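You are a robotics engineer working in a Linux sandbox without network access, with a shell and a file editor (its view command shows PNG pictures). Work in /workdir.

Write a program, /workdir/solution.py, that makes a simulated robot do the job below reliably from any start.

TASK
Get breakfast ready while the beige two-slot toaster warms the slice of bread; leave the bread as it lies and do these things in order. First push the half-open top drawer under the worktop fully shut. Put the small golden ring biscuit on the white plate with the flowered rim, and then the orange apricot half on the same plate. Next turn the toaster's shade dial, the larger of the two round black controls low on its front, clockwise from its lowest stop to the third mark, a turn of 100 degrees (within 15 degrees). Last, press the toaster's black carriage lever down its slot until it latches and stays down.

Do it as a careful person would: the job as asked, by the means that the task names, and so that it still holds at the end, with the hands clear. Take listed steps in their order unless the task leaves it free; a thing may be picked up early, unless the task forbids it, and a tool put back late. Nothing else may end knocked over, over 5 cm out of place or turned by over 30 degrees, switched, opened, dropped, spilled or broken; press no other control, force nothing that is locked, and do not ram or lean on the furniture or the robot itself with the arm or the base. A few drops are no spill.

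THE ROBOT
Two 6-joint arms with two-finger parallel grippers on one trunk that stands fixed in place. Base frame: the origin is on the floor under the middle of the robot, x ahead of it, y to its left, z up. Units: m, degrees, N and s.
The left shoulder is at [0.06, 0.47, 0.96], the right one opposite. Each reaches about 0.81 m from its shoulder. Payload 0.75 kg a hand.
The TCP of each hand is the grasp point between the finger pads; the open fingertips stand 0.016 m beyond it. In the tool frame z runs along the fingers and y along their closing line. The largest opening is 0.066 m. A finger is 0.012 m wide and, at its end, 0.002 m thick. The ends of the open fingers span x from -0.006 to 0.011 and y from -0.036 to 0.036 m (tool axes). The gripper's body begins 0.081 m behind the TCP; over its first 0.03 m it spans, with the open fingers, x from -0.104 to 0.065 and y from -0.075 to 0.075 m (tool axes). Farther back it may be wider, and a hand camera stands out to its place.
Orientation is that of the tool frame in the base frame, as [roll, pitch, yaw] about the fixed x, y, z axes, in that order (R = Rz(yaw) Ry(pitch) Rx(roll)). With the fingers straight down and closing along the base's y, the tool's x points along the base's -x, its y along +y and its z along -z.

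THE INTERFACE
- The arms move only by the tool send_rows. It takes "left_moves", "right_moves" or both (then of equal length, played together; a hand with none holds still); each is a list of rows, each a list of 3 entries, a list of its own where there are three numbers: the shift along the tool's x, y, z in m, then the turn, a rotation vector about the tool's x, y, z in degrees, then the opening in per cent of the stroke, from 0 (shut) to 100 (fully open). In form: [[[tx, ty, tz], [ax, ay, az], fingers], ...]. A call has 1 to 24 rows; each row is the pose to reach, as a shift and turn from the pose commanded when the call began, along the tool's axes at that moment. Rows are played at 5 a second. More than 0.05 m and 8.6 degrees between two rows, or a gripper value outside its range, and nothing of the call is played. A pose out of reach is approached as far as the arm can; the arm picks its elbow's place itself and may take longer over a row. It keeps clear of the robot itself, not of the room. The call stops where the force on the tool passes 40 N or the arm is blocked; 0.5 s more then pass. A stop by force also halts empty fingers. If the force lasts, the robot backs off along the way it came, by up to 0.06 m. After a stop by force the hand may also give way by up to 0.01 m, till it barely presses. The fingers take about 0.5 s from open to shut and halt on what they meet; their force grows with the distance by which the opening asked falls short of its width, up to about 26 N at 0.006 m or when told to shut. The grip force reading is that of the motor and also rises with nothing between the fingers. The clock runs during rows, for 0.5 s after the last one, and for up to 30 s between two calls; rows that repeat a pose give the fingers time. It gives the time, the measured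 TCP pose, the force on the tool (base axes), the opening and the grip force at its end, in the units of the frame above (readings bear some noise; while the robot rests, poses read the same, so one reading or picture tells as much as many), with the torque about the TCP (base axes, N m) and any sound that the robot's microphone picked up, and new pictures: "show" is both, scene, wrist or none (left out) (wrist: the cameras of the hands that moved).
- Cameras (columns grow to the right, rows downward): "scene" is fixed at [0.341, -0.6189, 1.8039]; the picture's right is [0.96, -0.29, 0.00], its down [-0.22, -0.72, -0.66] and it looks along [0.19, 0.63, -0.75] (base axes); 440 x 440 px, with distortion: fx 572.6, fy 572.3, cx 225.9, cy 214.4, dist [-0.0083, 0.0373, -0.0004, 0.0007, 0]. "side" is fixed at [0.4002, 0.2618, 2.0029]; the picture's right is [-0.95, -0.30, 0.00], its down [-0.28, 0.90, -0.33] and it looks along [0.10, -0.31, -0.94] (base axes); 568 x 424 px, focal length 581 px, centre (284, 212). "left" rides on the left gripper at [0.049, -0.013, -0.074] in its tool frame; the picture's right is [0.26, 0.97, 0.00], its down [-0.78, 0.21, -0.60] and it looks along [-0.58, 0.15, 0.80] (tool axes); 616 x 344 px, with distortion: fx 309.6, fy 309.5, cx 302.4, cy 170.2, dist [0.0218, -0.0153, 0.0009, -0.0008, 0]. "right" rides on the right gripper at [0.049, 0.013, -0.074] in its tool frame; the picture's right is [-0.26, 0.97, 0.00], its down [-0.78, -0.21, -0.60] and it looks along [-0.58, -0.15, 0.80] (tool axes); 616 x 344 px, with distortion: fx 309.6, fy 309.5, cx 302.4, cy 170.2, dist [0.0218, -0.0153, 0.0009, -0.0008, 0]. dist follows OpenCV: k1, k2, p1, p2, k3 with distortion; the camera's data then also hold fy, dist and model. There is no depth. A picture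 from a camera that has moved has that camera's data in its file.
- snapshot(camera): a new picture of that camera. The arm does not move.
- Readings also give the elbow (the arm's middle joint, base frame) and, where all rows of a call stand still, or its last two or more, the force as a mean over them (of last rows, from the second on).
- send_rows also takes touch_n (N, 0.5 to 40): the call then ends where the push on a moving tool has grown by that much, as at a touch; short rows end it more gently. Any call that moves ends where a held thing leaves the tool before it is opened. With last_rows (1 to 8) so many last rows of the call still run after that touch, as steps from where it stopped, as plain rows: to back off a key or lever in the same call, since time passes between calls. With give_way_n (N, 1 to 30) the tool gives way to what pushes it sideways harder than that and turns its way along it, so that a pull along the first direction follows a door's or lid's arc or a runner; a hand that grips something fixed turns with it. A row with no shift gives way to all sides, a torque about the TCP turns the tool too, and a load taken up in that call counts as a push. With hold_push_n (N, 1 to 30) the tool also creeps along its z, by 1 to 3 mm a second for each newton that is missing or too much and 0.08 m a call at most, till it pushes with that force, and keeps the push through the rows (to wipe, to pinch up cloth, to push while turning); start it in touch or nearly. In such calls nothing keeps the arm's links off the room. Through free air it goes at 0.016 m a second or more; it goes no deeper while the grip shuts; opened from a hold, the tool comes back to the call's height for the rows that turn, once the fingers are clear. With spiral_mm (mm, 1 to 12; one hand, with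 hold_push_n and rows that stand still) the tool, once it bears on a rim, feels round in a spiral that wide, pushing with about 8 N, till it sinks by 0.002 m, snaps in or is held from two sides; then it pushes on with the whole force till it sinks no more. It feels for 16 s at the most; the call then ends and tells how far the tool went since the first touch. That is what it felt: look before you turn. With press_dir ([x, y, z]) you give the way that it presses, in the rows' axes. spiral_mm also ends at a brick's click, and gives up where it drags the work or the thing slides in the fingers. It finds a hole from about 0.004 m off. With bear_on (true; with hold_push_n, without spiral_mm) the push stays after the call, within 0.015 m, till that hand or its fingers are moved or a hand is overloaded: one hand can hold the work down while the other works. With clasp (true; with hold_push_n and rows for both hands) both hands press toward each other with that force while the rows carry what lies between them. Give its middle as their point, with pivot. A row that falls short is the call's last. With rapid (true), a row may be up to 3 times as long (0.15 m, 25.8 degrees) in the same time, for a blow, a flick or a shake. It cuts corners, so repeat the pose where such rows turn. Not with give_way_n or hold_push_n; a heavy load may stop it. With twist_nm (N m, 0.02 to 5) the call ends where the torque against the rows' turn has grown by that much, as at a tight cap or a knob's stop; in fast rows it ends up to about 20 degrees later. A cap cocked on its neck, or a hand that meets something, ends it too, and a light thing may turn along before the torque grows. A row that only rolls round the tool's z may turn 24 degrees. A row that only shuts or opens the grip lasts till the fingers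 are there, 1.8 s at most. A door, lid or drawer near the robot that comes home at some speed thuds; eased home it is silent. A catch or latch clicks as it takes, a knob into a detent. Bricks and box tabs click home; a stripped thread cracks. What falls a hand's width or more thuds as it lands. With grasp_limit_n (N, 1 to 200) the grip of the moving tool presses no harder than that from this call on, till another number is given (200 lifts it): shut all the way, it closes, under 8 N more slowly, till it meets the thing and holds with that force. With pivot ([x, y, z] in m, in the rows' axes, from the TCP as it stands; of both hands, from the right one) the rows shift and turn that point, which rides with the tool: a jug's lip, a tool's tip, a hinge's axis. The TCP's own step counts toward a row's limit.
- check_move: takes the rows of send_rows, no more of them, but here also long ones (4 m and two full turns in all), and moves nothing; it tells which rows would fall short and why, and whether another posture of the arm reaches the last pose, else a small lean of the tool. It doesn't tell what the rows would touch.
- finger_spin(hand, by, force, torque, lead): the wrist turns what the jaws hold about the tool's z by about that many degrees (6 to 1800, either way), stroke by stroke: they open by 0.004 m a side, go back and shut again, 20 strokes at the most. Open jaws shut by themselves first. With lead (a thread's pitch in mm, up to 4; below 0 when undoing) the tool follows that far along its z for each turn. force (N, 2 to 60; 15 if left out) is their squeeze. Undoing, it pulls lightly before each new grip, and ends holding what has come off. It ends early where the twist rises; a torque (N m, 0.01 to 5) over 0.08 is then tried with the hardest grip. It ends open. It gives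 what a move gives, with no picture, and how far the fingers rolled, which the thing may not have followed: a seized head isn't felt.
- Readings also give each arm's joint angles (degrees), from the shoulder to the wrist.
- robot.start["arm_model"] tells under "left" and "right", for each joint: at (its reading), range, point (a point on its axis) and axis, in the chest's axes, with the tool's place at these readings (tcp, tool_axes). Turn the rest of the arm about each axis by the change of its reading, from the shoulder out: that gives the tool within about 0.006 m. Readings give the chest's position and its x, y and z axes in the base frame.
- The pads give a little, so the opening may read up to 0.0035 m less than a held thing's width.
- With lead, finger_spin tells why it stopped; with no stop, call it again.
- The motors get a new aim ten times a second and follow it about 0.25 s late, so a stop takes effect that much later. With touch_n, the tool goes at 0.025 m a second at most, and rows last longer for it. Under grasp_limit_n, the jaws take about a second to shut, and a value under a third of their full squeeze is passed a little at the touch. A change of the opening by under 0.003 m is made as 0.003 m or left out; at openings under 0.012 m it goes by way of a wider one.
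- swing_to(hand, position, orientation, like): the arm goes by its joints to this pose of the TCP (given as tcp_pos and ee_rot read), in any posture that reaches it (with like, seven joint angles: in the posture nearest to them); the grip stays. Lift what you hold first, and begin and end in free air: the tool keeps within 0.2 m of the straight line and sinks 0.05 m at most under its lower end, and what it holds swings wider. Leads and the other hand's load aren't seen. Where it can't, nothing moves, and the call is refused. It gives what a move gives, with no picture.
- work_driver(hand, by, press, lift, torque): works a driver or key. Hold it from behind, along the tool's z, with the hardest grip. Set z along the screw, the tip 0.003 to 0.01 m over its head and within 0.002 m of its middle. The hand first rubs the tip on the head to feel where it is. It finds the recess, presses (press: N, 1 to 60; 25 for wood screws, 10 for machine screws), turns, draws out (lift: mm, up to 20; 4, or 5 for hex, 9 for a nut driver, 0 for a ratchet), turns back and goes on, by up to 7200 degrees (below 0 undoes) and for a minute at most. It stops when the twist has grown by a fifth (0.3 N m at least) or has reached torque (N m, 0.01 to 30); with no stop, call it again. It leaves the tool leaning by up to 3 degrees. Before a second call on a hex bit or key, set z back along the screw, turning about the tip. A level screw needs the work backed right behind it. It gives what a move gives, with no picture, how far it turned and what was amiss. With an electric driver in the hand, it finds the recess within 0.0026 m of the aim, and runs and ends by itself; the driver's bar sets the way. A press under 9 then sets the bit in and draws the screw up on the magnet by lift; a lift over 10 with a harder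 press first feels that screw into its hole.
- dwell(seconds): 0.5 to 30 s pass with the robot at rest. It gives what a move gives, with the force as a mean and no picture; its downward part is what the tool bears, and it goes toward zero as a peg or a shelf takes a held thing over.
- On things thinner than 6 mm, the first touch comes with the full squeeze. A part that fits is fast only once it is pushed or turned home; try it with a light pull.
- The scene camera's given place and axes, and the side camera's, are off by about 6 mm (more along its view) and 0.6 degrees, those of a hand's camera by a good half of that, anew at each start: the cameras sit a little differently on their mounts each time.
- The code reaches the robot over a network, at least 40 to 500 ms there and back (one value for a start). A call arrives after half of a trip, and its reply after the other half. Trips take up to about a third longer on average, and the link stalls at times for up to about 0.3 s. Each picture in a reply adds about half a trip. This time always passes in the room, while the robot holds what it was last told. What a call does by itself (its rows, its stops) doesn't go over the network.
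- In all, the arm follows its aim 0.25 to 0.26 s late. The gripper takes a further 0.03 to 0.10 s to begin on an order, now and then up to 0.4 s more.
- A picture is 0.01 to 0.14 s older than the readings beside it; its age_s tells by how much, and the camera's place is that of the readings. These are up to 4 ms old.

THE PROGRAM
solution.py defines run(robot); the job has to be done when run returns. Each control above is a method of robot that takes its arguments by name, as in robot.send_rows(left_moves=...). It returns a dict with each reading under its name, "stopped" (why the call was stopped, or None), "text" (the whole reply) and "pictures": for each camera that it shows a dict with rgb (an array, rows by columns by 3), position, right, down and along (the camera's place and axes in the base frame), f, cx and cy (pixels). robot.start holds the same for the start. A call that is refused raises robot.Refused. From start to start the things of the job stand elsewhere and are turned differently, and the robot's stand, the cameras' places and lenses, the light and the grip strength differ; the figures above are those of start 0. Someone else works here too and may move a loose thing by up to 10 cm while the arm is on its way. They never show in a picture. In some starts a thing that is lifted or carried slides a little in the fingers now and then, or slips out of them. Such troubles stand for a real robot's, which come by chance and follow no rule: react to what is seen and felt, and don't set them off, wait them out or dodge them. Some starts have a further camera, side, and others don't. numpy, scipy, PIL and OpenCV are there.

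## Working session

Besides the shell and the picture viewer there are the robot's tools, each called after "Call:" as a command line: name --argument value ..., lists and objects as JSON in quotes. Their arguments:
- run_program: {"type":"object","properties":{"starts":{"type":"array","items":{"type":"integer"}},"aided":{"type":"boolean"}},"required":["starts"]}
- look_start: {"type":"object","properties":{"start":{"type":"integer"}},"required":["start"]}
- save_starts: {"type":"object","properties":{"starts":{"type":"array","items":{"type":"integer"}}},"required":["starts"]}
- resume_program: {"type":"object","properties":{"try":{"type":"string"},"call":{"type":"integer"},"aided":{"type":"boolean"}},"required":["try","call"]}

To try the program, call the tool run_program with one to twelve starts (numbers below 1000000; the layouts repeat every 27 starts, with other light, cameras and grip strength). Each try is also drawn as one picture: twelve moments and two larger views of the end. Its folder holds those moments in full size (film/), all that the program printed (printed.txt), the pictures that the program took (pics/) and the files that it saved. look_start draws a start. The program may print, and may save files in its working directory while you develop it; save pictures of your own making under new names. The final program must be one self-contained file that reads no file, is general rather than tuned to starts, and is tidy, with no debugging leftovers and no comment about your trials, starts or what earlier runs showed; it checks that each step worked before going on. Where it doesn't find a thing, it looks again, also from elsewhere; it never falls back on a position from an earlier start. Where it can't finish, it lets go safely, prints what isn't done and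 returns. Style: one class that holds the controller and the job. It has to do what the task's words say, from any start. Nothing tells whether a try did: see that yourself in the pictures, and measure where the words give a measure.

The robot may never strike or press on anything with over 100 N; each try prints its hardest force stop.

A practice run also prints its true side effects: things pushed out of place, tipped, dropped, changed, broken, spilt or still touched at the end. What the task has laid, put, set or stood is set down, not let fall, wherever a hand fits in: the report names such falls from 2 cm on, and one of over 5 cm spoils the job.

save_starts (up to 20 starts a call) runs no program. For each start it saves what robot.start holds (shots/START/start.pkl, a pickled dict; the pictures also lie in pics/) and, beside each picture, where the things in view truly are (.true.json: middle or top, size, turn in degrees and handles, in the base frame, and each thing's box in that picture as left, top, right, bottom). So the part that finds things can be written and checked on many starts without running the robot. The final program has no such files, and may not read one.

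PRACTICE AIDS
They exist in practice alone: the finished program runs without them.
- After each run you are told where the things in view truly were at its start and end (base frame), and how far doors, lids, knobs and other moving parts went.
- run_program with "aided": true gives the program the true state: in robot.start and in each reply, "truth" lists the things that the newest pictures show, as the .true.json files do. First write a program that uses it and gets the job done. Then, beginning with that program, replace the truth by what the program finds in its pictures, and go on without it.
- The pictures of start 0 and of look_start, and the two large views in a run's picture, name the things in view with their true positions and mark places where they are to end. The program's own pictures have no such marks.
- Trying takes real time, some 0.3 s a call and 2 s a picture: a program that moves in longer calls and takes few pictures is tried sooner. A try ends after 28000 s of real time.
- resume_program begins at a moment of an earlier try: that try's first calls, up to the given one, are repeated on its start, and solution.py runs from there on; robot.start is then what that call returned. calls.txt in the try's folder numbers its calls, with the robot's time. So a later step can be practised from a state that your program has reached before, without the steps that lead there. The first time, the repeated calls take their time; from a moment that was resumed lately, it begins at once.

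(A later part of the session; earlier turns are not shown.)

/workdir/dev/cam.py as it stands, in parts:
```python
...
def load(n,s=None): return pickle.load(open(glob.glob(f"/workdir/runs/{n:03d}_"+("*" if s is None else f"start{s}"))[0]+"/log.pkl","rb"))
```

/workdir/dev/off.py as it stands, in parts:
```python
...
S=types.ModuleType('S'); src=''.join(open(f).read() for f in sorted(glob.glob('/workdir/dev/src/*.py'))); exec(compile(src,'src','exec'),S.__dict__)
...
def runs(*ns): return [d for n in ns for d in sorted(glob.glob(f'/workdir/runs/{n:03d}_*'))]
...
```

```bash
cd /workdir/dev; cat > t45.py <<'E'
from off import *
# things that move with no hand near; held things that shift in the hand
for d in runs(*map(int,sys.argv[1:])):
    L=pickle.load(open(d+'/log.pkl','rb')); last={}; ev=[]
    for i,(nm,kw,rep,info) in enumerate(L):
        if 'left_tcp_pos' in rep: st=rep
        if rep.get('stopped') and 'passed its limit' not in rep['stopped']: ev.append(f"{i} {info[0][-3:]} {rep['stopped'][-70:-40]}")
        for t in rep.get('truth',[]):
            if 'drawer' in t['name'] or 'lever' in t['name']: continue
            c=np.array(t['centre']); near=min(np.linalg.norm(c-st[h+'_tcp_pos']) for h in('left','right'))
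            if t['name'] in last and np.linalg.norm(c-last[t['name']][0])>.006 and (min(near,last[t['name']][1])>.04 or t['name'] not in S.MIDDLE): ev.append(f"{i} {info[0][-2:]} {t['name'][:7]} {last[t['name']][0]}->{c}")
            last[t['name']]=(c,near)
    print(d[-8:],*ev,sep=' | ')
E
python3 t45.py 17 18 19 20 21
```

```text
7_start0 | 36 ['survey', 'calibrate'] red wra [ 0.674 -0.346  0.766]->[ 0.624 -0.117  0.766] | 36 ['survey', 'calibrate'] blue wr [ 0.645 -0.037  0.766]->[ 0.711 -0.29   0.766] | 36 ['survey', 'calibrate'] blue wr [ 0.711 -0.29   0.766]->[ 0.691 -0.175  0.766] | 37 ['survey', 'calibrate'] red wra [ 0.624 -0.117  0.766]->[ 0.674 -0.346  0.766] | 37 ['survey', 'calibrate'] red wra [ 0.674 -0.346  0.766]->[ 0.624 -0.117  0.766] | 37 ['survey', 'calibrate'] blue wr [ 0.691 -0.175  0.766]->[ 0.711 -0.29   0.766] | 37 ['survey', 'calibrate'] blue wr [ 0.711 -0.29   0.766]->[ 0.691 -0.175  0.766] | 38 ['survey', 'calibrate'] red wra [ 0.624 -0.117  0.766]->[ 0.674 -0.346  0.766] | 38 ['survey', 'calibrate'] red wra [ 0.674 -0.346  0.766]->[ 0.624 -0.117  0.766] | 38 ['survey', 'calibrate'] blue wr [ 0.691 -0.175  0.766]->[ 0.711 -0.29   0.766] | 39 ['survey', 'calibrate'] red wra [ 0.624 -0.117  0.766]->[ 0.674 -0.346  0.766] | 40 ['survey', 'calibrate'] red wra [ 0.674 -0.346  0.766]->[ 0.624 -0.117  0.766] | 40 ['survey', 'calibrate'] red wra [ 0.624 -0.117  0.766]->[ 0.674 -0.346  0.766] | 41 ['survey', 'calibrate'] red wra [ 0.674 -0.346  0.766]->[ 0.624 -0.117  0.766] | 41 ['survey', 'calibrate'] blue wr [ 0.711 -0.29   0.766]->[ 0.691 -0.175  0.766] | 41 ['survey', 'calibrate'] blue wr [ 0.691 -0.175  0.766]->[ 0.711 -0.29   0.766] | 42 ['survey', 'calibrate'] blue wr [ 0.711 -0.29   0.766]->[ 0.691 -0.175  0.766] | 44 ['survey', 'calibrate']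 blue wr [ 0.691 -0.175  0.766]->[ 0.645 -0.037  0.766] | 45 ['survey', 'calibrate'] red wra [ 0.624 -0.117  0.766]->[ 0.674 -0.346  0.766] | 46 ['survey', 'calibrate'] red wra [ 0.674 -0.346  0.766]->[ 0.624 -0.117  0.766] | 46 ['survey', 'calibrate'] red wra [ 0.624 -0.117  0.766]->[ 0.674 -0.346  0.766] | 47 ['survey', 'calibrate'] red wra [ 0.674 -0.346  0.766]->[ 0.624 -0.117  0.766] | 65 ['press', 'shut_drawer'] green w [ 0.623 -0.196  0.766]->[ 0.63  -0.196  0.766] | 65 ['press', 'shut_drawer'] red wra [ 0.627 -0.117  0.766]->[ 0.634 -0.117  0.766] | 65 ['press', 'shut_drawer'] gold wr [ 0.646 -0.295  0.766]->[ 0.653 -0.295  0.766] | 65 ['press', 'shut_drawer'] blue wr [ 0.648 -0.037  0.766]->[ 0.655 -0.037  0.766] | 66 ['press', 'shut_drawer'] green w [ 0.63  -0.196  0.766]->[ 0.636 -0.196  0.766] | 66 ['press', 'shut_drawer'] red wra [ 0.634 -0.117  0.766]->[ 0.64  -0.117  0.766] | 66 ['press', 'shut_drawer'] gold wr [ 0.653 -0.295  0.766]->[ 0.659 -0.295  0.766] | 66 ['press', 'shut_drawer'] blue wr [ 0.655 -0.037  0.766]->[ 0.661 -0.037  0.766] | 67 ['press', 'shut_drawer'] green w [ 0.636 -0.196  0.766]->[ 0.642 -0.196  0.766] | 67 ['press', 'shut_drawer'] red wra [ 0.64  -0.117  0.766]->[ 0.646 -0.117  0.766] | 67 ['press', 'shut_drawer'] gold wr [ 0.659 -0.295  0.766]->[ 0.665 -0.295  0.766] | 67 ['press', 'shut_drawer'] blue wr [ 0.661 -0.037  0.766]->[ 0.667 -0.037  0.766] | 68 ['press', 'shut_drawer'] green w [ 0.642 -0.196  0.766]->[ 0.649 -0.196  0.766] | 68 ['press', 'shut_drawer'] red wra [ 0.646 -0.117  0.766]->[ 0.653 -0.117  0.766] | 68 ['press', 'shut_drawer'] gold wr [ 0.665 -0.295  0.766]->[ 0.672 -0.295  0.766] | 68 ['press', 'shut_drawer'] blue wr [ 0.667 -0.037  0.766]->[ 0.674 -0.037  0.766] | 69 ['press', 'shut_drawer'] green w [ 0.649 -0.196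  0.766]->[ 0.656 -0.196  0.766] | 69 ['press', 'shut_drawer'] red wra [ 0.653 -0.117  0.766]->[ 0.66  -0.117  0.766] | 69 ['press', 'shut_drawer'] gold wr [ 0.672 -0.295  0.766]->[ 0.679 -0.295  0.766] | 69 ['press', 'shut_drawer'] blue wr [ 0.674 -0.037  0.766]->[ 0.681 -0.037  0.766] | 70 ['press', 'shut_drawer'] green w [ 0.656 -0.196  0.766]->[ 0.662 -0.196  0.766] | 70 ['press', 'shut_drawer'] red wra [ 0.66  -0.117  0.766]->[ 0.667 -0.117  0.766] | 70 ['press', 'shut_drawer'] gold wr [ 0.679 -0.295  0.766]->[ 0.685 -0.295  0.766] | 70 ['press', 'shut_drawer'] blue wr [ 0.681 -0.037  0.766]->[ 0.687 -0.037  0.766] | 71 ['press', 'shut_drawer'] green w [ 0.662 -0.196  0.766]->[ 0.669 -0.196  0.766] | 71 ['press', 'shut_drawer'] red wra [ 0.667 -0.117  0.766]->[ 0.673 -0.117  0.766] | 71 ['press', 'shut_drawer'] gold wr [ 0.685 -0.295  0.766]->[ 0.692 -0.295  0.766] | 71 ['press', 'shut_drawer'] blue wr [ 0.687 -0.037  0.766]->[ 0.694 -0.037  0.766] | 72 ['press', 'shut_drawer'] green w [ 0.669 -0.196  0.766]->[ 0.675 -0.196  0.766] | 72 ['press', 'shut_drawer'] red wra [ 0.673 -0.117  0.766]->[ 0.679 -0.117  0.766] | 72 ['press', 'shut_drawer'] gold wr [ 0.692 -0.295  0.766]->[ 0.698 -0.295  0.766] | 72 ['press', 'shut_drawer'] blue wr [ 0.694 -0.037  0.766]->[ 0.7   -0.037  0.766] | 73 ['press', 'shut_drawer'] green w [ 0.675 -0.196  0.766]->[ 0.681 -0.196  0.766] | 73 ['press', 'shut_drawer'] red wra [ 0.679 -0.117  0.766]->[ 0.685 -0.117  0.766] | 73 ['press', 'shut_drawer'] gold wr [ 0.698 -0.295  0.766]->[ 0.704 -0.295  0.766] | 73 ['press', 'shut_drawer'] blue wr [ 0.7   -0.037  0.766]->[ 0.706 -0.037  0.766] | 74 ['press', 'shut_drawer'] green w [ 0.681 -0.196  0.766]->[ 0.689 -0.196  0.766] | 74 ['press', 'shut_drawer'] red wra [ 0.685 -0.117  0.766]->[ 0.693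 -0.117  0.766] | 74 ['press', 'shut_drawer'] gold wr [ 0.704 -0.295  0.766]->[ 0.712 -0.295  0.766] | 74 ['press', 'shut_drawer'] blue wr [ 0.706 -0.037  0.766]->[ 0.714 -0.037  0.766] | 75 ['press', 'shut_drawer'] green w [ 0.689 -0.196  0.766]->[ 0.698 -0.196  0.766] | 75 ['press', 'shut_drawer'] red wra [ 0.693 -0.117  0.766]->[ 0.703 -0.117  0.766] | 75 ['press', 'shut_drawer'] gold wr [ 0.712 -0.295  0.766]->[ 0.722 -0.295  0.766] | 75 ['press', 'shut_drawer'] blue wr [ 0.714 -0.037  0.766]->[ 0.723 -0.037  0.766] | 76 ['press', 'shut_drawer'] green w [ 0.698 -0.196  0.766]->[ 0.711 -0.196  0.766] | 76 ['press', 'shut_drawer'] red wra [ 0.703 -0.117  0.766]->[ 0.716 -0.117  0.766] | 76 ['press', 'shut_drawer'] gold wr [ 0.722 -0.295  0.766]->[ 0.735 -0.295  0.766] | 76 ['press', 'shut_drawer'] blue wr [ 0.723 -0.037  0.766]->[ 0.736 -0.037  0.766]
8_start1 | 36 ['survey', 'calibrate'] red wra [ 0.674 -0.396  0.766]->[ 0.624 -0.167  0.766] | 36 ['survey', 'calibrate'] red wra [ 0.624 -0.167  0.766]->[ 0.674 -0.396  0.766] | 36 ['survey', 'calibrate'] blue wr [ 0.645 -0.087  0.766]->[ 0.691 -0.225  0.766] | 36 ['survey', 'calibrate'] blue wr [ 0.691 -0.225  0.766]->[ 0.711 -0.34   0.766] | 36 ['survey', 'calibrate'] blue wr [ 0.711 -0.34   0.766]->[ 0.645 -0.087  0.766] | 37 ['survey', 'calibrate'] red wra [ 0.674 -0.396  0.766]->[ 0.624 -0.167  0.766] | 37 ['survey', 'calibrate'] red wra [ 0.624 -0.167  0.766]->[ 0.674 -0.396  0.766] | 37 ['survey', 'calibrate'] blue wr [ 0.645 -0.087  0.766]->[ 0.691 -0.225  0.766] | 37 ['survey', 'calibrate'] blue wr [ 0.691 -0.225  0.766]->[ 0.711 -0.34   0.766] | 37 ['survey', 'calibrate'] blue wr [ 0.711 -0.34   0.766]->[ 0.645 -0.087  0.766] | 38 ['survey', 'calibrate'] red wra [ 0.674 -0.396  0.766]->[ 0.624 -0.167  0.766] |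 38 ['survey', 'calibrate'] red wra [ 0.624 -0.167  0.766]->[ 0.674 -0.396  0.766] | 38 ['survey', 'calibrate'] blue wr [ 0.645 -0.087  0.766]->[ 0.711 -0.34   0.766] | 39 ['survey', 'calibrate'] red wra [ 0.674 -0.396  0.766]->[ 0.624 -0.167  0.766] | 39 ['survey', 'calibrate'] red wra [ 0.624 -0.167  0.766]->[ 0.674 -0.396  0.766] | 40 ['survey', 'calibrate'] red wra [ 0.674 -0.396  0.766]->[ 0.624 -0.167  0.766] | 40 ['survey', 'calibrate'] red wra [ 0.624 -0.167  0.766]->[ 0.674 -0.396  0.766] | 41 ['survey', 'calibrate'] red wra [ 0.674 -0.396  0.766]->[ 0.624 -0.167  0.766] | 41 ['survey', 'calibrate'] blue wr [ 0.711 -0.34   0.766]->[ 0.691 -0.225  0.766] | 41 ['survey', 'calibrate'] blue wr [ 0.691 -0.225  0.766]->[ 0.711 -0.34   0.766] | 41 ['survey', 'calibrate'] gold wr [ 0.643 -0.345  0.766]->[ 0.757 -0.18   0.766] | 42 ['survey', 'calibrate'] blue wr [ 0.711 -0.34   0.766]->[ 0.691 -0.225  0.766] | 44 ['survey', 'calibrate'] blue wr [ 0.691 -0.225  0.766]->[ 0.645 -0.087  0.766] | 45 ['survey', 'calibrate'] gold wr [ 0.757 -0.18   0.766]->[ 0.643 -0.345  0.766] | 45 ['survey', 'calibrate'] red wra [ 0.624 -0.167  0.766]->[ 0.674 -0.396  0.766] | 46 ['survey', 'calibrate'] red wra [ 0.674 -0.396  0.766]->[ 0.624 -0.167  0.766] | 46 ['survey', 'calibrate'] red wra [ 0.624 -0.167  0.766]->[ 0.674 -0.396  0.766] | 47 ['survey', 'calibrate'] red wra [ 0.674 -0.396  0.766]->[ 0.624 -0.167  0.766] | 55 ['swing', 'shut_drawer'] ring bi [0.599 0.232 0.915]->[ 0.686 -0.145  0.621] | 56 ['fingers', 'shut_drawer'] ring bi [ 0.686 -0.145  0.621]->[0.599 0.232 0.915] | 56 ['fingers', 'shut_drawer'] ring bi [0.599 0.232 0.915]->[ 0.686 -0.145  0.621] | 57 ['fingers', 'shut_drawer'] ring bi [ 0.686 -0.145  0.621]->[0.599 0.232 0.915] | 57 ['fingers', 'shut_drawer'] ring bi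 [0.599 0.232 0.915]->[ 0.686 -0.145  0.621] | 58 ['glide', 'shut_drawer'] ring bi [ 0.686 -0.145  0.621]->[0.599 0.232 0.915] | 58 ['glide', 'shut_drawer'] ring bi [0.599 0.232 0.915]->[ 0.686 -0.145  0.621] | 59 ['press', 'shut_drawer'] ring bi [ 0.686 -0.145  0.621]->[0.599 0.232 0.915] | 59 ['press', 'shut_drawer'] ring bi [0.599 0.232 0.915]->[ 0.686 -0.145  0.621] | 60 ['press', 'shut_drawer'] ring bi [ 0.686 -0.145  0.621]->[0.599 0.232 0.915] | 60 ['press', 'shut_drawer'] ring bi [0.599 0.232 0.915]->[ 0.686 -0.145  0.621] | 61 ['press', 'shut_drawer'] ring bi [ 0.686 -0.145  0.621]->[0.599 0.232 0.915] | 61 ['press', 'shut_drawer'] ring bi [0.599 0.232 0.915]->[ 0.686 -0.145  0.621] | 62 ['press', 'shut_drawer'] ring bi [ 0.686 -0.145  0.621]->[0.599 0.232 0.915] | 62 ['press', 'shut_drawer'] ring bi [0.599 0.232 0.915]->[ 0.686 -0.145  0.621] | 63 ['press', 'shut_drawer'] ring bi [ 0.686 -0.145  0.621]->[0.599 0.232 0.915] | 63 ['press', 'shut_drawer'] ring bi [0.599 0.232 0.915]->[ 0.686 -0.145  0.621] | 64 ['press', 'shut_drawer'] ring bi [ 0.686 -0.145  0.621]->[0.599 0.232 0.915] | 64 ['press', 'shut_drawer'] ring bi [0.599 0.232 0.915]->[ 0.686 -0.145  0.621] | 65 ['press', 'shut_drawer'] ring bi [ 0.686 -0.145  0.621]->[0.599 0.232 0.915] | 65 ['press', 'shut_drawer'] ring bi [0.599 0.232 0.915]->[ 0.686 -0.145  0.621] | 66 ['press', 'shut_drawer'] ring bi [ 0.686 -0.145  0.621]->[0.599 0.232 0.915] | 66 ['press', 'shut_drawer'] green w [ 0.625 -0.246  0.766]->[ 0.632 -0.246  0.766] | 66 ['press', 'shut_drawer'] red wra [ 0.629 -0.167  0.766]->[ 0.636 -0.167  0.766] | 66 ['press', 'shut_drawer'] gold wr [ 0.648 -0.345  0.766]->[ 0.655 -0.345  0.766] | 66 ['press', 'shut_drawer'] blue wr [ 0.65  -0.087  0.766]->[ 0.657 -0.087  0.766] | 66 ['press', 'shut_drawer']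 ring bi [0.599 0.232 0.915]->[ 0.686 -0.145  0.621] | 67 ['press', 'shut_drawer'] ring bi [ 0.686 -0.145  0.621]->[0.599 0.232 0.915] | 67 ['press', 'shut_drawer'] green w [ 0.632 -0.246  0.766]->[ 0.639 -0.246  0.766] | 67 ['press', 'shut_drawer'] red wra [ 0.636 -0.167  0.766]->[ 0.643 -0.167  0.766] | 67 ['press', 'shut_drawer'] gold wr [ 0.655 -0.345  0.766]->[ 0.662 -0.345  0.766] | 67 ['press', 'shut_drawer'] blue wr [ 0.657 -0.087  0.766]->[ 0.664 -0.087  0.766] | 67 ['press', 'shut_drawer'] ring bi [0.599 0.232 0.915]->[ 0.686 -0.145  0.621] | 68 ['press', 'shut_drawer'] ring bi [ 0.686 -0.145  0.621]->[0.599 0.232 0.915] | 68 ['press', 'shut_drawer'] green w [ 0.639 -0.246  0.766]->[ 0.645 -0.246  0.766] | 68 ['press', 'shut_drawer'] red wra [ 0.643 -0.167  0.766]->[ 0.65  -0.167  0.766] | 68 ['press', 'shut_drawer'] gold wr [ 0.662 -0.345  0.766]->[ 0.668 -0.345  0.766] | 68 ['press', 'shut_drawer'] blue wr [ 0.664 -0.087  0.766]->[ 0.67  -0.087  0.766] | 68 ['press', 'shut_drawer'] ring bi [0.599 0.232 0.915]->[ 0.686 -0.145  0.621] | 69 ['press', 'shut_drawer'] ring bi [ 0.686 -0.145  0.621]->[0.599 0.232 0.915] | 69 ['press', 'shut_drawer'] green w [ 0.645 -0.246  0.766]->[ 0.652 -0.246  0.766] | 69 ['press', 'shut_drawer'] red wra [ 0.65  -0.167  0.766]->[ 0.656 -0.167  0.766] | 69 ['press', 'shut_drawer'] gold wr [ 0.668 -0.345  0.766]->[ 0.675 -0.345  0.766] | 69 ['press', 'shut_drawer'] blue wr [ 0.67  -0.087  0.766]->[ 0.677 -0.087  0.766] | 69 ['press', 'shut_drawer'] ring bi [0.599 0.232 0.915]->[ 0.686 -0.145  0.621] | 70 ['press', 'shut_drawer'] ring bi [ 0.686 -0.145  0.621]->[0.599 0.232 0.915] | 70 ['press', 'shut_drawer'] green w [ 0.652 -0.246  0.766]->[ 0.659 -0.246  0.766] | 70 ['press', 'shut_drawer'] red wra [ 0.656 -0.167  0.766]->[ 0.663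 -0.167  0.766] | 70 ['press', 'shut_drawer'] gold wr [ 0.675 -0.345  0.766]->[ 0.682 -0.345  0.766] | 70 ['press', 'shut_drawer'] blue wr [ 0.677 -0.087  0.766]->[ 0.684 -0.087  0.766] | 70 ['press', 'shut_drawer'] ring bi [0.599 0.232 0.915]->[ 0.686 -0.145  0.621] | 71 ['press', 'shut_drawer'] ring bi [ 0.686 -0.145  0.621]->[0.599 0.232 0.915] | 71 ['press', 'shut_drawer'] green w [ 0.659 -0.246  0.766]->[ 0.666 -0.246  0.766] | 71 ['press', 'shut_drawer'] red wra [ 0.663 -0.167  0.766]->[ 0.67  -0.167  0.766] | 71 ['press', 'shut_drawer'] gold wr [ 0.682 -0.345  0.766]->[ 0.689 -0.345  0.766] | 71 ['press', 'shut_drawer'] blue wr [ 0.684 -0.087  0.766]->[ 0.691 -0.087  0.766] | 71 ['press', 'shut_drawer'] ring bi [0.599 0.232 0.915]->[ 0.686 -0.145  0.621] | 72 ['press', 'shut_drawer'] ring bi [ 0.686 -0.145  0.621]->[0.599 0.232 0.915] | 72 ['press', 'shut_drawer'] green w [ 0.666 -0.246  0.766]->[ 0.672 -0.246  0.766] | 72 ['press', 'shut_drawer'] red wra [ 0.67  -0.167  0.766]->[ 0.676 -0.167  0.766] | 72 ['press', 'shut_drawer'] gold wr [ 0.689 -0.345  0.766]->[ 0.695 -0.345  0.766] | 72 ['press', 'shut_drawer'] blue wr [ 0.691 -0.087  0.766]->[ 0.697 -0.087  0.766] | 72 ['press', 'shut_drawer'] ring bi [0.599 0.232 0.915]->[ 0.686 -0.145  0.621] | 73 ['press', 'shut_drawer'] ring bi [ 0.686 -0.145  0.621]->[0.599 0.232 0.915] | 73 ['press', 'shut_drawer'] green w [ 0.672 -0.246  0.766]->[ 0.678 -0.246  0.766] | 73 ['press', 'shut_drawer'] red wra [ 0.676 -0.167  0.766]->[ 0.683 -0.167  0.766] | 73 ['press', 'shut_drawer'] gold wr [ 0.695 -0.345  0.766]->[ 0.702 -0.345  0.766] | 73 ['press', 'shut_drawer'] blue wr [ 0.697 -0.087  0.766]->[ 0.703 -0.087  0.766] | 73 ['press', 'shut_drawer'] ring bi [0.599 0.232 0.915]->[ 0.686 -0.145  0.621] | 74 ['press', 'shut_drawer']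 ring bi [ 0.686 -0.145  0.621]->[0.599 0.232 0.915] | 74 ['press', 'shut_drawer'] green w [ 0.678 -0.246  0.766]->[ 0.685 -0.246  0.766] | 74 ['press', 'shut_drawer'] red wra [ 0.683 -0.167  0.766]->[ 0.69  -0.167  0.766] | 74 ['press', 'shut_drawer'] gold wr [ 0.702 -0.345  0.766]->[ 0.708 -0.345  0.766] | 74 ['press', 'shut_drawer'] blue wr [ 0.703 -0.087  0.766]->[ 0.71  -0.087  0.766] | 74 ['press', 'shut_drawer'] ring bi [0.599 0.232 0.915]->[ 0.686 -0.145  0.621] | 75 ['press', 'shut_drawer'] ring bi [ 0.686 -0.145  0.621]->[0.599 0.232 0.915] | 75 ['press', 'shut_drawer'] green w [ 0.685 -0.246  0.766]->[ 0.693 -0.246  0.766] | 75 ['press', 'shut_drawer'] red wra [ 0.69  -0.167  0.766]->[ 0.697 -0.167  0.766] | 75 ['press', 'shut_drawer'] gold wr [ 0.708 -0.345  0.766]->[ 0.716 -0.345  0.766] | 75 ['press', 'shut_drawer'] blue wr [ 0.71  -0.087  0.766]->[ 0.718 -0.087  0.766] | 75 ['press', 'shut_drawer'] ring bi [0.599 0.232 0.915]->[ 0.686 -0.145  0.621] | 76 ['press', 'shut_drawer'] ring bi [ 0.686 -0.145  0.621]->[0.599 0.232 0.915] | 76 ['press', 'shut_drawer'] green w [ 0.693 -0.246  0.766]->[ 0.714 -0.247  0.766] | 76 ['press', 'shut_drawer'] red wra [ 0.697 -0.167  0.766]->[ 0.719 -0.167  0.766] | 76 ['press', 'shut_drawer'] gold wr [ 0.716 -0.345  0.766]->[ 0.738 -0.345  0.766] | 76 ['press', 'shut_drawer'] blue wr [ 0.718 -0.087  0.766]->[ 0.74  -0.087  0.766] | 76 ['press', 'shut_drawer'] ring bi [0.599 0.232 0.915]->[ 0.686 -0.145  0.621] | 77 ['park', 'shut_drawer'] ring bi [ 0.686 -0.145  0.621]->[0.599 0.232 0.915] | 77 ['park', 'shut_drawer'] ring bi [0.599 0.232 0.915]->[ 0.686 -0.145  0.621] | 78 ['park', 'shut_drawer'] ring bi [ 0.686 -0.145  0.621]->[0.599 0.232 0.915] | 78 ['park', 'shut_drawer'] ring bi [0.599 0.232 0.915]->[ 0.686 -0.145  0.621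] | 79 ['park', 'shut_drawer'] ring bi [ 0.686 -0.145  0.621]->[0.599 0.232 0.915] | 79 ['park', 'shut_drawer'] ring bi [0.599 0.232 0.915]->[ 0.686 -0.145  0.621] | 80 ['park', 'shut_drawer'] ring bi [ 0.686 -0.145  0.621]->[0.599 0.232 0.915]
< truncated lines 3-19 >
...'fingers', 'shut_drawer'] ring bi [0.671 0.229 0.915]->[ 0.686 -0.145  0.621] | 57 ['fingers', 'shut_drawer'] ring bi [ 0.686 -0.145  0.621]->[0.671 0.229 0.915] | 57 ['fingers', 'shut_drawer'] ring bi [0.671 0.229 0.915]->[ 0.686 -0.145  0.621] | 58 ['glide', 'shut_drawer'] ring bi [ 0.686 -0.145  0.621]->[0.671 0.229 0.915] | 58 ['glide', 'shut_drawer'] ring bi [0.671 0.229 0.915]->[ 0.686 -0.145  0.621] | 59 ['press', 'shut_drawer'] ring bi [ 0.686 -0.145  0.621]->[0.671 0.229 0.915] | 59 ['press', 'shut_drawer'] ring bi [0.671 0.229 0.915]->[ 0.686 -0.145  0.621] | 60 ['press', 'shut_drawer'] ring bi [ 0.686 -0.145  0.621]->[0.671 0.229 0.915] | 60 ['press', 'shut_drawer'] ring bi [0.671 0.229 0.915]->[ 0.686 -0.145  0.621] | 61 ['press', 'shut_drawer'] ring bi [ 0.686 -0.145  0.621]->[0.671 0.229 0.915] | 61 ['press', 'shut_drawer'] ring bi [0.671 0.229 0.915]->[ 0.686 -0.145  0.621] | 62 ['press', 'shut_drawer'] ring bi [ 0.686 -0.145  0.621]->[0.671 0.229 0.915] | 62 ['press', 'shut_drawer'] ring bi [0.671 0.229 0.915]->[ 0.686 -0.145  0.621] | 63 ['press', 'shut_drawer'] ring bi [ 0.686 -0.145  0.621]->[0.671 0.229 0.915] | 63 ['press', 'shut_drawer'] ring bi [0.671 0.229 0.915]->[ 0.686 -0.145  0.621] | 64 ['press', 'shut_drawer'] ring bi [ 0.686 -0.145  0.621]->[0.671 0.229 0.915] | 64 ['press', 'shut_drawer'] ring bi [0.671 0.229 0.915]->[ 0.686 -0.145  0.621] | 65 ['press', 'shut_drawer'] ring bi [ 0.686 -0.145  0.621]->[0.671 0.229 0.915] | 65 ['press', 'shut_drawer'] green w [ 0.621 -0.246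  0.766]->[ 0.627 -0.246  0.766] | 65 ['press', 'shut_drawer'] red wra [ 0.625 -0.167  0.766]->[ 0.631 -0.167  0.766] | 65 ['press', 'shut_drawer'] gold wr [ 0.644 -0.345  0.766]->[ 0.65  -0.345  0.766] | 65 ['press', 'shut_drawer'] blue wr [ 0.646 -0.087  0.766]->[ 0.652 -0.087  0.766] | 65 ['press', 'shut_drawer'] ring bi [0.671 0.229 0.915]->[ 0.686 -0.145  0.621] | 66 ['press', 'shut_drawer'] ring bi [ 0.686 -0.145  0.621]->[0.671 0.229 0.915] | 66 ['press', 'shut_drawer'] green w [ 0.627 -0.246  0.766]->[ 0.634 -0.246  0.766] | 66 ['press', 'shut_drawer'] red wra [ 0.631 -0.167  0.766]->[ 0.638 -0.167  0.766] | 66 ['press', 'shut_drawer'] gold wr [ 0.65  -0.345  0.766]->[ 0.657 -0.345  0.766] | 66 ['press', 'shut_drawer'] blue wr [ 0.652 -0.087  0.766]->[ 0.659 -0.087  0.766] | 66 ['press', 'shut_drawer'] ring bi [0.671 0.229 0.915]->[ 0.686 -0.145  0.621] | 67 ['press', 'shut_drawer'] ring bi [ 0.686 -0.145  0.621]->[0.671 0.229 0.915] | 67 ['press', 'shut_drawer'] green w [ 0.634 -0.246  0.766]->[ 0.64  -0.246  0.766] | 67 ['press', 'shut_drawer'] red wra [ 0.638 -0.167  0.766]->[ 0.645 -0.167  0.766] | 67 ['press', 'shut_drawer'] gold wr [ 0.657 -0.345  0.766]->[ 0.663 -0.345  0.766] | 67 ['press', 'shut_drawer'] blue wr [ 0.659 -0.087  0.766]->[ 0.665 -0.087  0.766] | 67 ['press', 'shut_drawer'] ring bi [0.671 0.229 0.915]->[ 0.686 -0.145  0.621] | 68 ['press', 'shut_drawer'] ring bi [ 0.686 -0.145  0.621]->[0.671 0.229 0.915] | 68 ['press', 'shut_drawer'] green w [ 0.64  -0.246  0.766]->[ 0.647 -0.246  0.766] | 68 ['press', 'shut_drawer'] red wra [ 0.645 -0.167  0.766]->[ 0.651 -0.167  0.766] | 68 ['press', 'shut_drawer'] gold wr [ 0.663 -0.345  0.766]->[ 0.67  -0.345  0.766] | 68 ['press', 'shut_drawer'] blue wr [ 0.665 -0.087  0.766]->[ 0.672 -0.087  0.766] |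 68 ['press', 'shut_drawer'] ring bi [0.671 0.229 0.915]->[ 0.686 -0.145  0.621] | 69 ['press', 'shut_drawer'] ring bi [ 0.686 -0.145  0.621]->[0.671 0.229 0.915] | 69 ['press', 'shut_drawer'] green w [ 0.647 -0.246  0.766]->[ 0.653 -0.246  0.766] | 69 ['press', 'shut_drawer'] red wra [ 0.651 -0.167  0.766]->[ 0.657 -0.167  0.766] | 69 ['press', 'shut_drawer'] gold wr [ 0.67  -0.345  0.766]->[ 0.676 -0.345  0.766] | 69 ['press', 'shut_drawer'] blue wr [ 0.672 -0.087  0.766]->[ 0.678 -0.087  0.766] | 69 ['press', 'shut_drawer'] ring bi [0.671 0.229 0.915]->[ 0.686 -0.145  0.621] | 70 ['press', 'shut_drawer'] ring bi [ 0.686 -0.145  0.621]->[0.671 0.229 0.915] | 70 ['press', 'shut_drawer'] green w [ 0.653 -0.246  0.766]->[ 0.66  -0.246  0.766] | 70 ['press', 'shut_drawer'] red wra [ 0.657 -0.167  0.766]->[ 0.664 -0.167  0.766] | 70 ['press', 'shut_drawer'] gold wr [ 0.676 -0.345  0.766]->[ 0.683 -0.345  0.766] | 70 ['press', 'shut_drawer'] blue wr [ 0.678 -0.087  0.766]->[ 0.685 -0.087  0.766] | 70 ['press', 'shut_drawer'] ring bi [0.671 0.229 0.915]->[ 0.686 -0.145  0.621] | 71 ['press', 'shut_drawer'] ring bi [ 0.686 -0.145  0.621]->[0.671 0.229 0.915] | 71 ['press', 'shut_drawer'] green w [ 0.66  -0.246  0.766]->[ 0.667 -0.246  0.766] | 71 ['press', 'shut_drawer'] red wra [ 0.664 -0.167  0.766]->[ 0.672 -0.167  0.766] | 71 ['press', 'shut_drawer'] gold wr [ 0.683 -0.345  0.766]->[ 0.691 -0.345  0.766] | 71 ['press', 'shut_drawer'] blue wr [ 0.685 -0.087  0.766]->[ 0.692 -0.087  0.766] | 71 ['press', 'shut_drawer'] ring bi [0.671 0.229 0.915]->[ 0.686 -0.145  0.621] | 72 ['press', 'shut_drawer'] ring bi [ 0.686 -0.145  0.621]->[0.671 0.229 0.915] | 72 ['press', 'shut_drawer'] green w [ 0.667 -0.246  0.766]->[ 0.674 -0.246  0.766] | 72 ['press', 'shut_drawer'] red wra [ 0.672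 -0.167  0.766]->[ 0.678 -0.167  0.766] | 72 ['press', 'shut_drawer'] gold wr [ 0.691 -0.345  0.766]->[ 0.697 -0.345  0.766] | 72 ['press', 'shut_drawer'] blue wr [ 0.692 -0.087  0.766]->[ 0.699 -0.087  0.766] | 72 ['press', 'shut_drawer'] ring bi [0.671 0.229 0.915]->[ 0.686 -0.145  0.621] | 73 ['press', 'shut_drawer'] ring bi [ 0.686 -0.145  0.621]->[0.671 0.229 0.915] | 73 ['press', 'shut_drawer'] green w [ 0.674 -0.246  0.766]->[ 0.681 -0.246  0.766] | 73 ['press', 'shut_drawer'] red wra [ 0.678 -0.167  0.766]->[ 0.685 -0.167  0.766] | 73 ['press', 'shut_drawer'] gold wr [ 0.697 -0.345  0.766]->[ 0.704 -0.345  0.766] | 73 ['press', 'shut_drawer'] blue wr [ 0.699 -0.087  0.766]->[ 0.706 -0.087  0.766] | 73 ['press', 'shut_drawer'] ring bi [0.671 0.229 0.915]->[ 0.686 -0.145  0.621] | 74 ['press', 'shut_drawer'] ring bi [ 0.686 -0.145  0.621]->[0.671 0.229 0.915] | 74 ['press', 'shut_drawer'] green w [ 0.681 -0.246  0.766]->[ 0.688 -0.246  0.766] | 74 ['press', 'shut_drawer'] red wra [ 0.685 -0.167  0.766]->[ 0.692 -0.167  0.766] | 74 ['press', 'shut_drawer'] gold wr [ 0.704 -0.345  0.766]->[ 0.711 -0.345  0.766] | 74 ['press', 'shut_drawer'] blue wr [ 0.706 -0.087  0.766]->[ 0.713 -0.087  0.766] | 74 ['press', 'shut_drawer'] ring bi [0.671 0.229 0.915]->[ 0.686 -0.145  0.621] | 75 ['press', 'shut_drawer'] ring bi [ 0.686 -0.145  0.621]->[0.671 0.229 0.915] | 75 ['press', 'shut_drawer'] green w [ 0.688 -0.246  0.766]->[ 0.698 -0.246  0.766] | 75 ['press', 'shut_drawer'] red wra [ 0.692 -0.167  0.766]->[ 0.702 -0.167  0.766] | 75 ['press', 'shut_drawer'] gold wr [ 0.711 -0.345  0.766]->[ 0.721 -0.345  0.766] | 75 ['press', 'shut_drawer'] blue wr [ 0.713 -0.087  0.766]->[ 0.723 -0.087  0.766] | 75 ['press', 'shut_drawer'] ring bi [0.671 0.229 0.915]->[ 0.686 -0.145  0.621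] | 76 ['press', 'shut_drawer'] ring bi [ 0.686 -0.145  0.621]->[0.671 0.229 0.915] | 76 ['press', 'shut_drawer'] green w [ 0.698 -0.246  0.766]->[ 0.712 -0.246  0.766] | 76 ['press', 'shut_drawer'] red wra [ 0.702 -0.167  0.766]->[ 0.717 -0.167  0.766] | 76 ['press', 'shut_drawer'] gold wr [ 0.721 -0.345  0.766]->[ 0.735 -0.345  0.766] | 76 ['press', 'shut_drawer'] blue wr [ 0.723 -0.087  0.766]->[ 0.737 -0.087  0.766] | 76 ['press', 'shut_drawer'] ring bi [0.671 0.229 0.915]->[ 0.686 -0.145  0.621] | 77 ['park', 'shut_drawer'] ring bi [ 0.686 -0.145  0.621]->[0.671 0.229 0.915] | 77 ['park', 'shut_drawer'] ring bi [0.671 0.229 0.915]->[ 0.686 -0.145  0.621] | 78 ['park', 'shut_drawer'] ring bi [ 0.686 -0.145  0.621]->[0.671 0.229 0.915] | 78 ['park', 'shut_drawer'] ring bi [0.671 0.229 0.915]->[ 0.686 -0.145  0.621] | 79 ['park', 'shut_drawer'] ring bi [ 0.686 -0.145  0.621]->[0.671 0.229 0.915] | 79 ['park', 'shut_drawer'] ring bi [0.671 0.229 0.915]->[ 0.686 -0.145  0.621] | 80 ['park', 'shut_drawer'] ring bi [ 0.686 -0.145  0.621]->[0.671 0.229 0.915]
1_start9 | 36 ['survey', 'calibrate'] red wra [ 0.674 -0.346  0.766]->[ 0.624 -0.117  0.766] | 36 ['survey', 'calibrate'] blue wr [ 0.645 -0.037  0.766]->[ 0.711 -0.29   0.766] | 36 ['survey', 'calibrate'] blue wr [ 0.711 -0.29   0.766]->[ 0.691 -0.175  0.766] | 37 ['survey', 'calibrate'] red wra [ 0.624 -0.117  0.766]->[ 0.674 -0.346  0.766] | 37 ['survey', 'calibrate'] red wra [ 0.674 -0.346  0.766]->[ 0.624 -0.117  0.766] | 37 ['survey', 'calibrate'] blue wr [ 0.691 -0.175  0.766]->[ 0.711 -0.29   0.766] | 37 ['survey', 'calibrate'] blue wr [ 0.711 -0.29   0.766]->[ 0.691 -0.175  0.766] | 38 ['survey', 'calibrate'] red wra [ 0.624 -0.117  0.766]->[ 0.674 -0.346  0.766] | 38 ['survey', 'calibrate'] red wra [ 0.674 -0.346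  0.766]->[ 0.624 -0.117  0.766] | 38 ['survey', 'calibrate'] blue wr [ 0.691 -0.175  0.766]->[ 0.711 -0.29   0.766] | 39 ['survey', 'calibrate'] red wra [ 0.624 -0.117  0.766]->[ 0.674 -0.346  0.766] | 40 ['survey', 'calibrate'] red wra [ 0.674 -0.346  0.766]->[ 0.624 -0.117  0.766] | 40 ['survey', 'calibrate'] red wra [ 0.624 -0.117  0.766]->[ 0.674 -0.346  0.766] | 41 ['survey', 'calibrate'] red wra [ 0.674 -0.346  0.766]->[ 0.624 -0.117  0.766] | 41 ['survey', 'calibrate'] blue wr [ 0.711 -0.29   0.766]->[ 0.691 -0.175  0.766] | 41 ['survey', 'calibrate'] blue wr [ 0.691 -0.175  0.766]->[ 0.711 -0.29   0.766] | 42 ['survey', 'calibrate'] blue wr [ 0.711 -0.29   0.766]->[ 0.691 -0.175  0.766] | 44 ['survey', 'calibrate'] blue wr [ 0.691 -0.175  0.766]->[ 0.645 -0.037  0.766] | 45 ['survey', 'calibrate'] red wra [ 0.624 -0.117  0.766]->[ 0.674 -0.346  0.766] | 46 ['survey', 'calibrate'] red wra [ 0.674 -0.346  0.766]->[ 0.624 -0.117  0.766] | 46 ['survey', 'calibrate'] red wra [ 0.624 -0.117  0.766]->[ 0.674 -0.346  0.766] | 47 ['survey', 'calibrate'] red wra [ 0.674 -0.346  0.766]->[ 0.624 -0.117  0.766] | 65 ['press', 'shut_drawer'] green w [ 0.62  -0.196  0.766]->[ 0.626 -0.196  0.766] | 65 ['press', 'shut_drawer'] red wra [ 0.624 -0.117  0.766]->[ 0.63  -0.117  0.766] | 65 ['press', 'shut_drawer'] gold wr [ 0.643 -0.295  0.766]->[ 0.649 -0.295  0.766] | 65 ['press', 'shut_drawer'] blue wr [ 0.645 -0.037  0.766]->[ 0.651 -0.037  0.766] | 66 ['press', 'shut_drawer'] green w [ 0.626 -0.196  0.766]->[ 0.632 -0.196  0.766] | 66 ['press', 'shut_drawer'] red wra [ 0.63  -0.117  0.766]->[ 0.636 -0.117  0.766] | 66 ['press', 'shut_drawer'] gold wr [ 0.649 -0.295  0.766]->[ 0.655 -0.295  0.766] | 66 ['press', 'shut_drawer'] blue wr [ 0.651 -0.037  0.766]->[ 0.657 -0.037  0.766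] | 67 ['press', 'shut_drawer'] green w [ 0.632 -0.196  0.766]->[ 0.639 -0.196  0.766] | 67 ['press', 'shut_drawer'] red wra [ 0.636 -0.117  0.766]->[ 0.643 -0.117  0.766] | 67 ['press', 'shut_drawer'] gold wr [ 0.655 -0.295  0.766]->[ 0.662 -0.295  0.766] | 67 ['press', 'shut_drawer'] blue wr [ 0.657 -0.037  0.766]->[ 0.664 -0.037  0.766] | 68 ['press', 'shut_drawer'] green w [ 0.639 -0.196  0.766]->[ 0.646 -0.196  0.766] | 68 ['press', 'shut_drawer'] red wra [ 0.643 -0.117  0.766]->[ 0.65  -0.117  0.766] | 68 ['press', 'shut_drawer'] gold wr [ 0.662 -0.295  0.766]->[ 0.669 -0.295  0.766] | 68 ['press', 'shut_drawer'] blue wr [ 0.664 -0.037  0.766]->[ 0.671 -0.037  0.766] | 70 ['press', 'shut_drawer'] green w [ 0.651 -0.196  0.766]->[ 0.657 -0.196  0.766] | 70 ['press', 'shut_drawer'] red wra [ 0.655 -0.117  0.766]->[ 0.662 -0.117  0.766] | 70 ['press', 'shut_drawer'] gold wr [ 0.674 -0.295  0.766]->[ 0.681 -0.295  0.766] | 70 ['press', 'shut_drawer'] blue wr [ 0.676 -0.037  0.766]->[ 0.682 -0.037  0.766] | 71 ['press', 'shut_drawer'] green w [ 0.657 -0.196  0.766]->[ 0.664 -0.196  0.766] | 71 ['press', 'shut_drawer'] red wra [ 0.662 -0.117  0.766]->[ 0.668 -0.117  0.766] | 71 ['press', 'shut_drawer'] gold wr [ 0.681 -0.295  0.766]->[ 0.687 -0.295  0.766] | 71 ['press', 'shut_drawer'] blue wr [ 0.682 -0.037  0.766]->[ 0.689 -0.037  0.766] | 72 ['press', 'shut_drawer'] green w [ 0.664 -0.196  0.766]->[ 0.67  -0.196  0.766] | 72 ['press', 'shut_drawer'] red wra [ 0.668 -0.117  0.766]->[ 0.675 -0.117  0.766] | 72 ['press', 'shut_drawer'] blue wr [ 0.689 -0.037  0.766]->[ 0.695 -0.037  0.766] | 73 ['press', 'shut_drawer'] green w [ 0.67  -0.196  0.766]->[ 0.677 -0.196  0.766] | 73 ['press', 'shut_drawer'] red wra [ 0.675 -0.117  0.766]->[ 0.681 -0.117  0.766] | 73 ['press',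 'shut_drawer'] gold wr [ 0.693 -0.295  0.766]->[ 0.7   -0.295  0.766] | 73 ['press', 'shut_drawer'] blue wr [ 0.695 -0.037  0.766]->[ 0.702 -0.037  0.766] | 74 ['press', 'shut_drawer'] green w [ 0.677 -0.196  0.766]->[ 0.683 -0.196  0.766] | 74 ['press', 'shut_drawer'] red wra [ 0.681 -0.117  0.766]->[ 0.687 -0.117  0.766] | 74 ['press', 'shut_drawer'] gold wr [ 0.7   -0.295  0.766]->[ 0.706 -0.295  0.766] | 74 ['press', 'shut_drawer'] blue wr [ 0.702 -0.037  0.766]->[ 0.708 -0.037  0.766] | 75 ['press', 'shut_drawer'] green w [ 0.683 -0.196  0.766]->[ 0.69  -0.196  0.766] | 75 ['press', 'shut_drawer'] red wra [ 0.687 -0.117  0.766]->[ 0.694 -0.117  0.766] | 75 ['press', 'shut_drawer'] gold wr [ 0.706 -0.295  0.766]->[ 0.713 -0.295  0.766] | 75 ['press', 'shut_drawer'] blue wr [ 0.708 -0.037  0.766]->[ 0.715 -0.037  0.766] | 76 ['press', 'shut_drawer'] green w [ 0.69  -0.196  0.766]->[ 0.701 -0.196  0.766] | 76 ['press', 'shut_drawer'] red wra [ 0.694 -0.117  0.766]->[ 0.706 -0.117  0.766] | 76 ['press', 'shut_drawer'] gold wr [ 0.713 -0.295  0.766]->[ 0.725 -0.295  0.766] | 76 ['press', 'shut_drawer'] blue wr [ 0.715 -0.037  0.766]->[ 0.726 -0.037  0.766] | 77 ['press', 'shut_drawer'] green w [ 0.701 -0.196  0.766]->[ 0.711 -0.196  0.766] | 77 ['press', 'shut_drawer'] red wra [ 0.706 -0.117  0.766]->[ 0.715 -0.117  0.766] | 77 ['press', 'shut_drawer'] gold wr [ 0.725 -0.295  0.766]->[ 0.734 -0.295  0.766] | 77 ['press', 'shut_drawer'] blue wr [ 0.726 -0.037  0.766]->[ 0.736 -0.037  0.766]
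```

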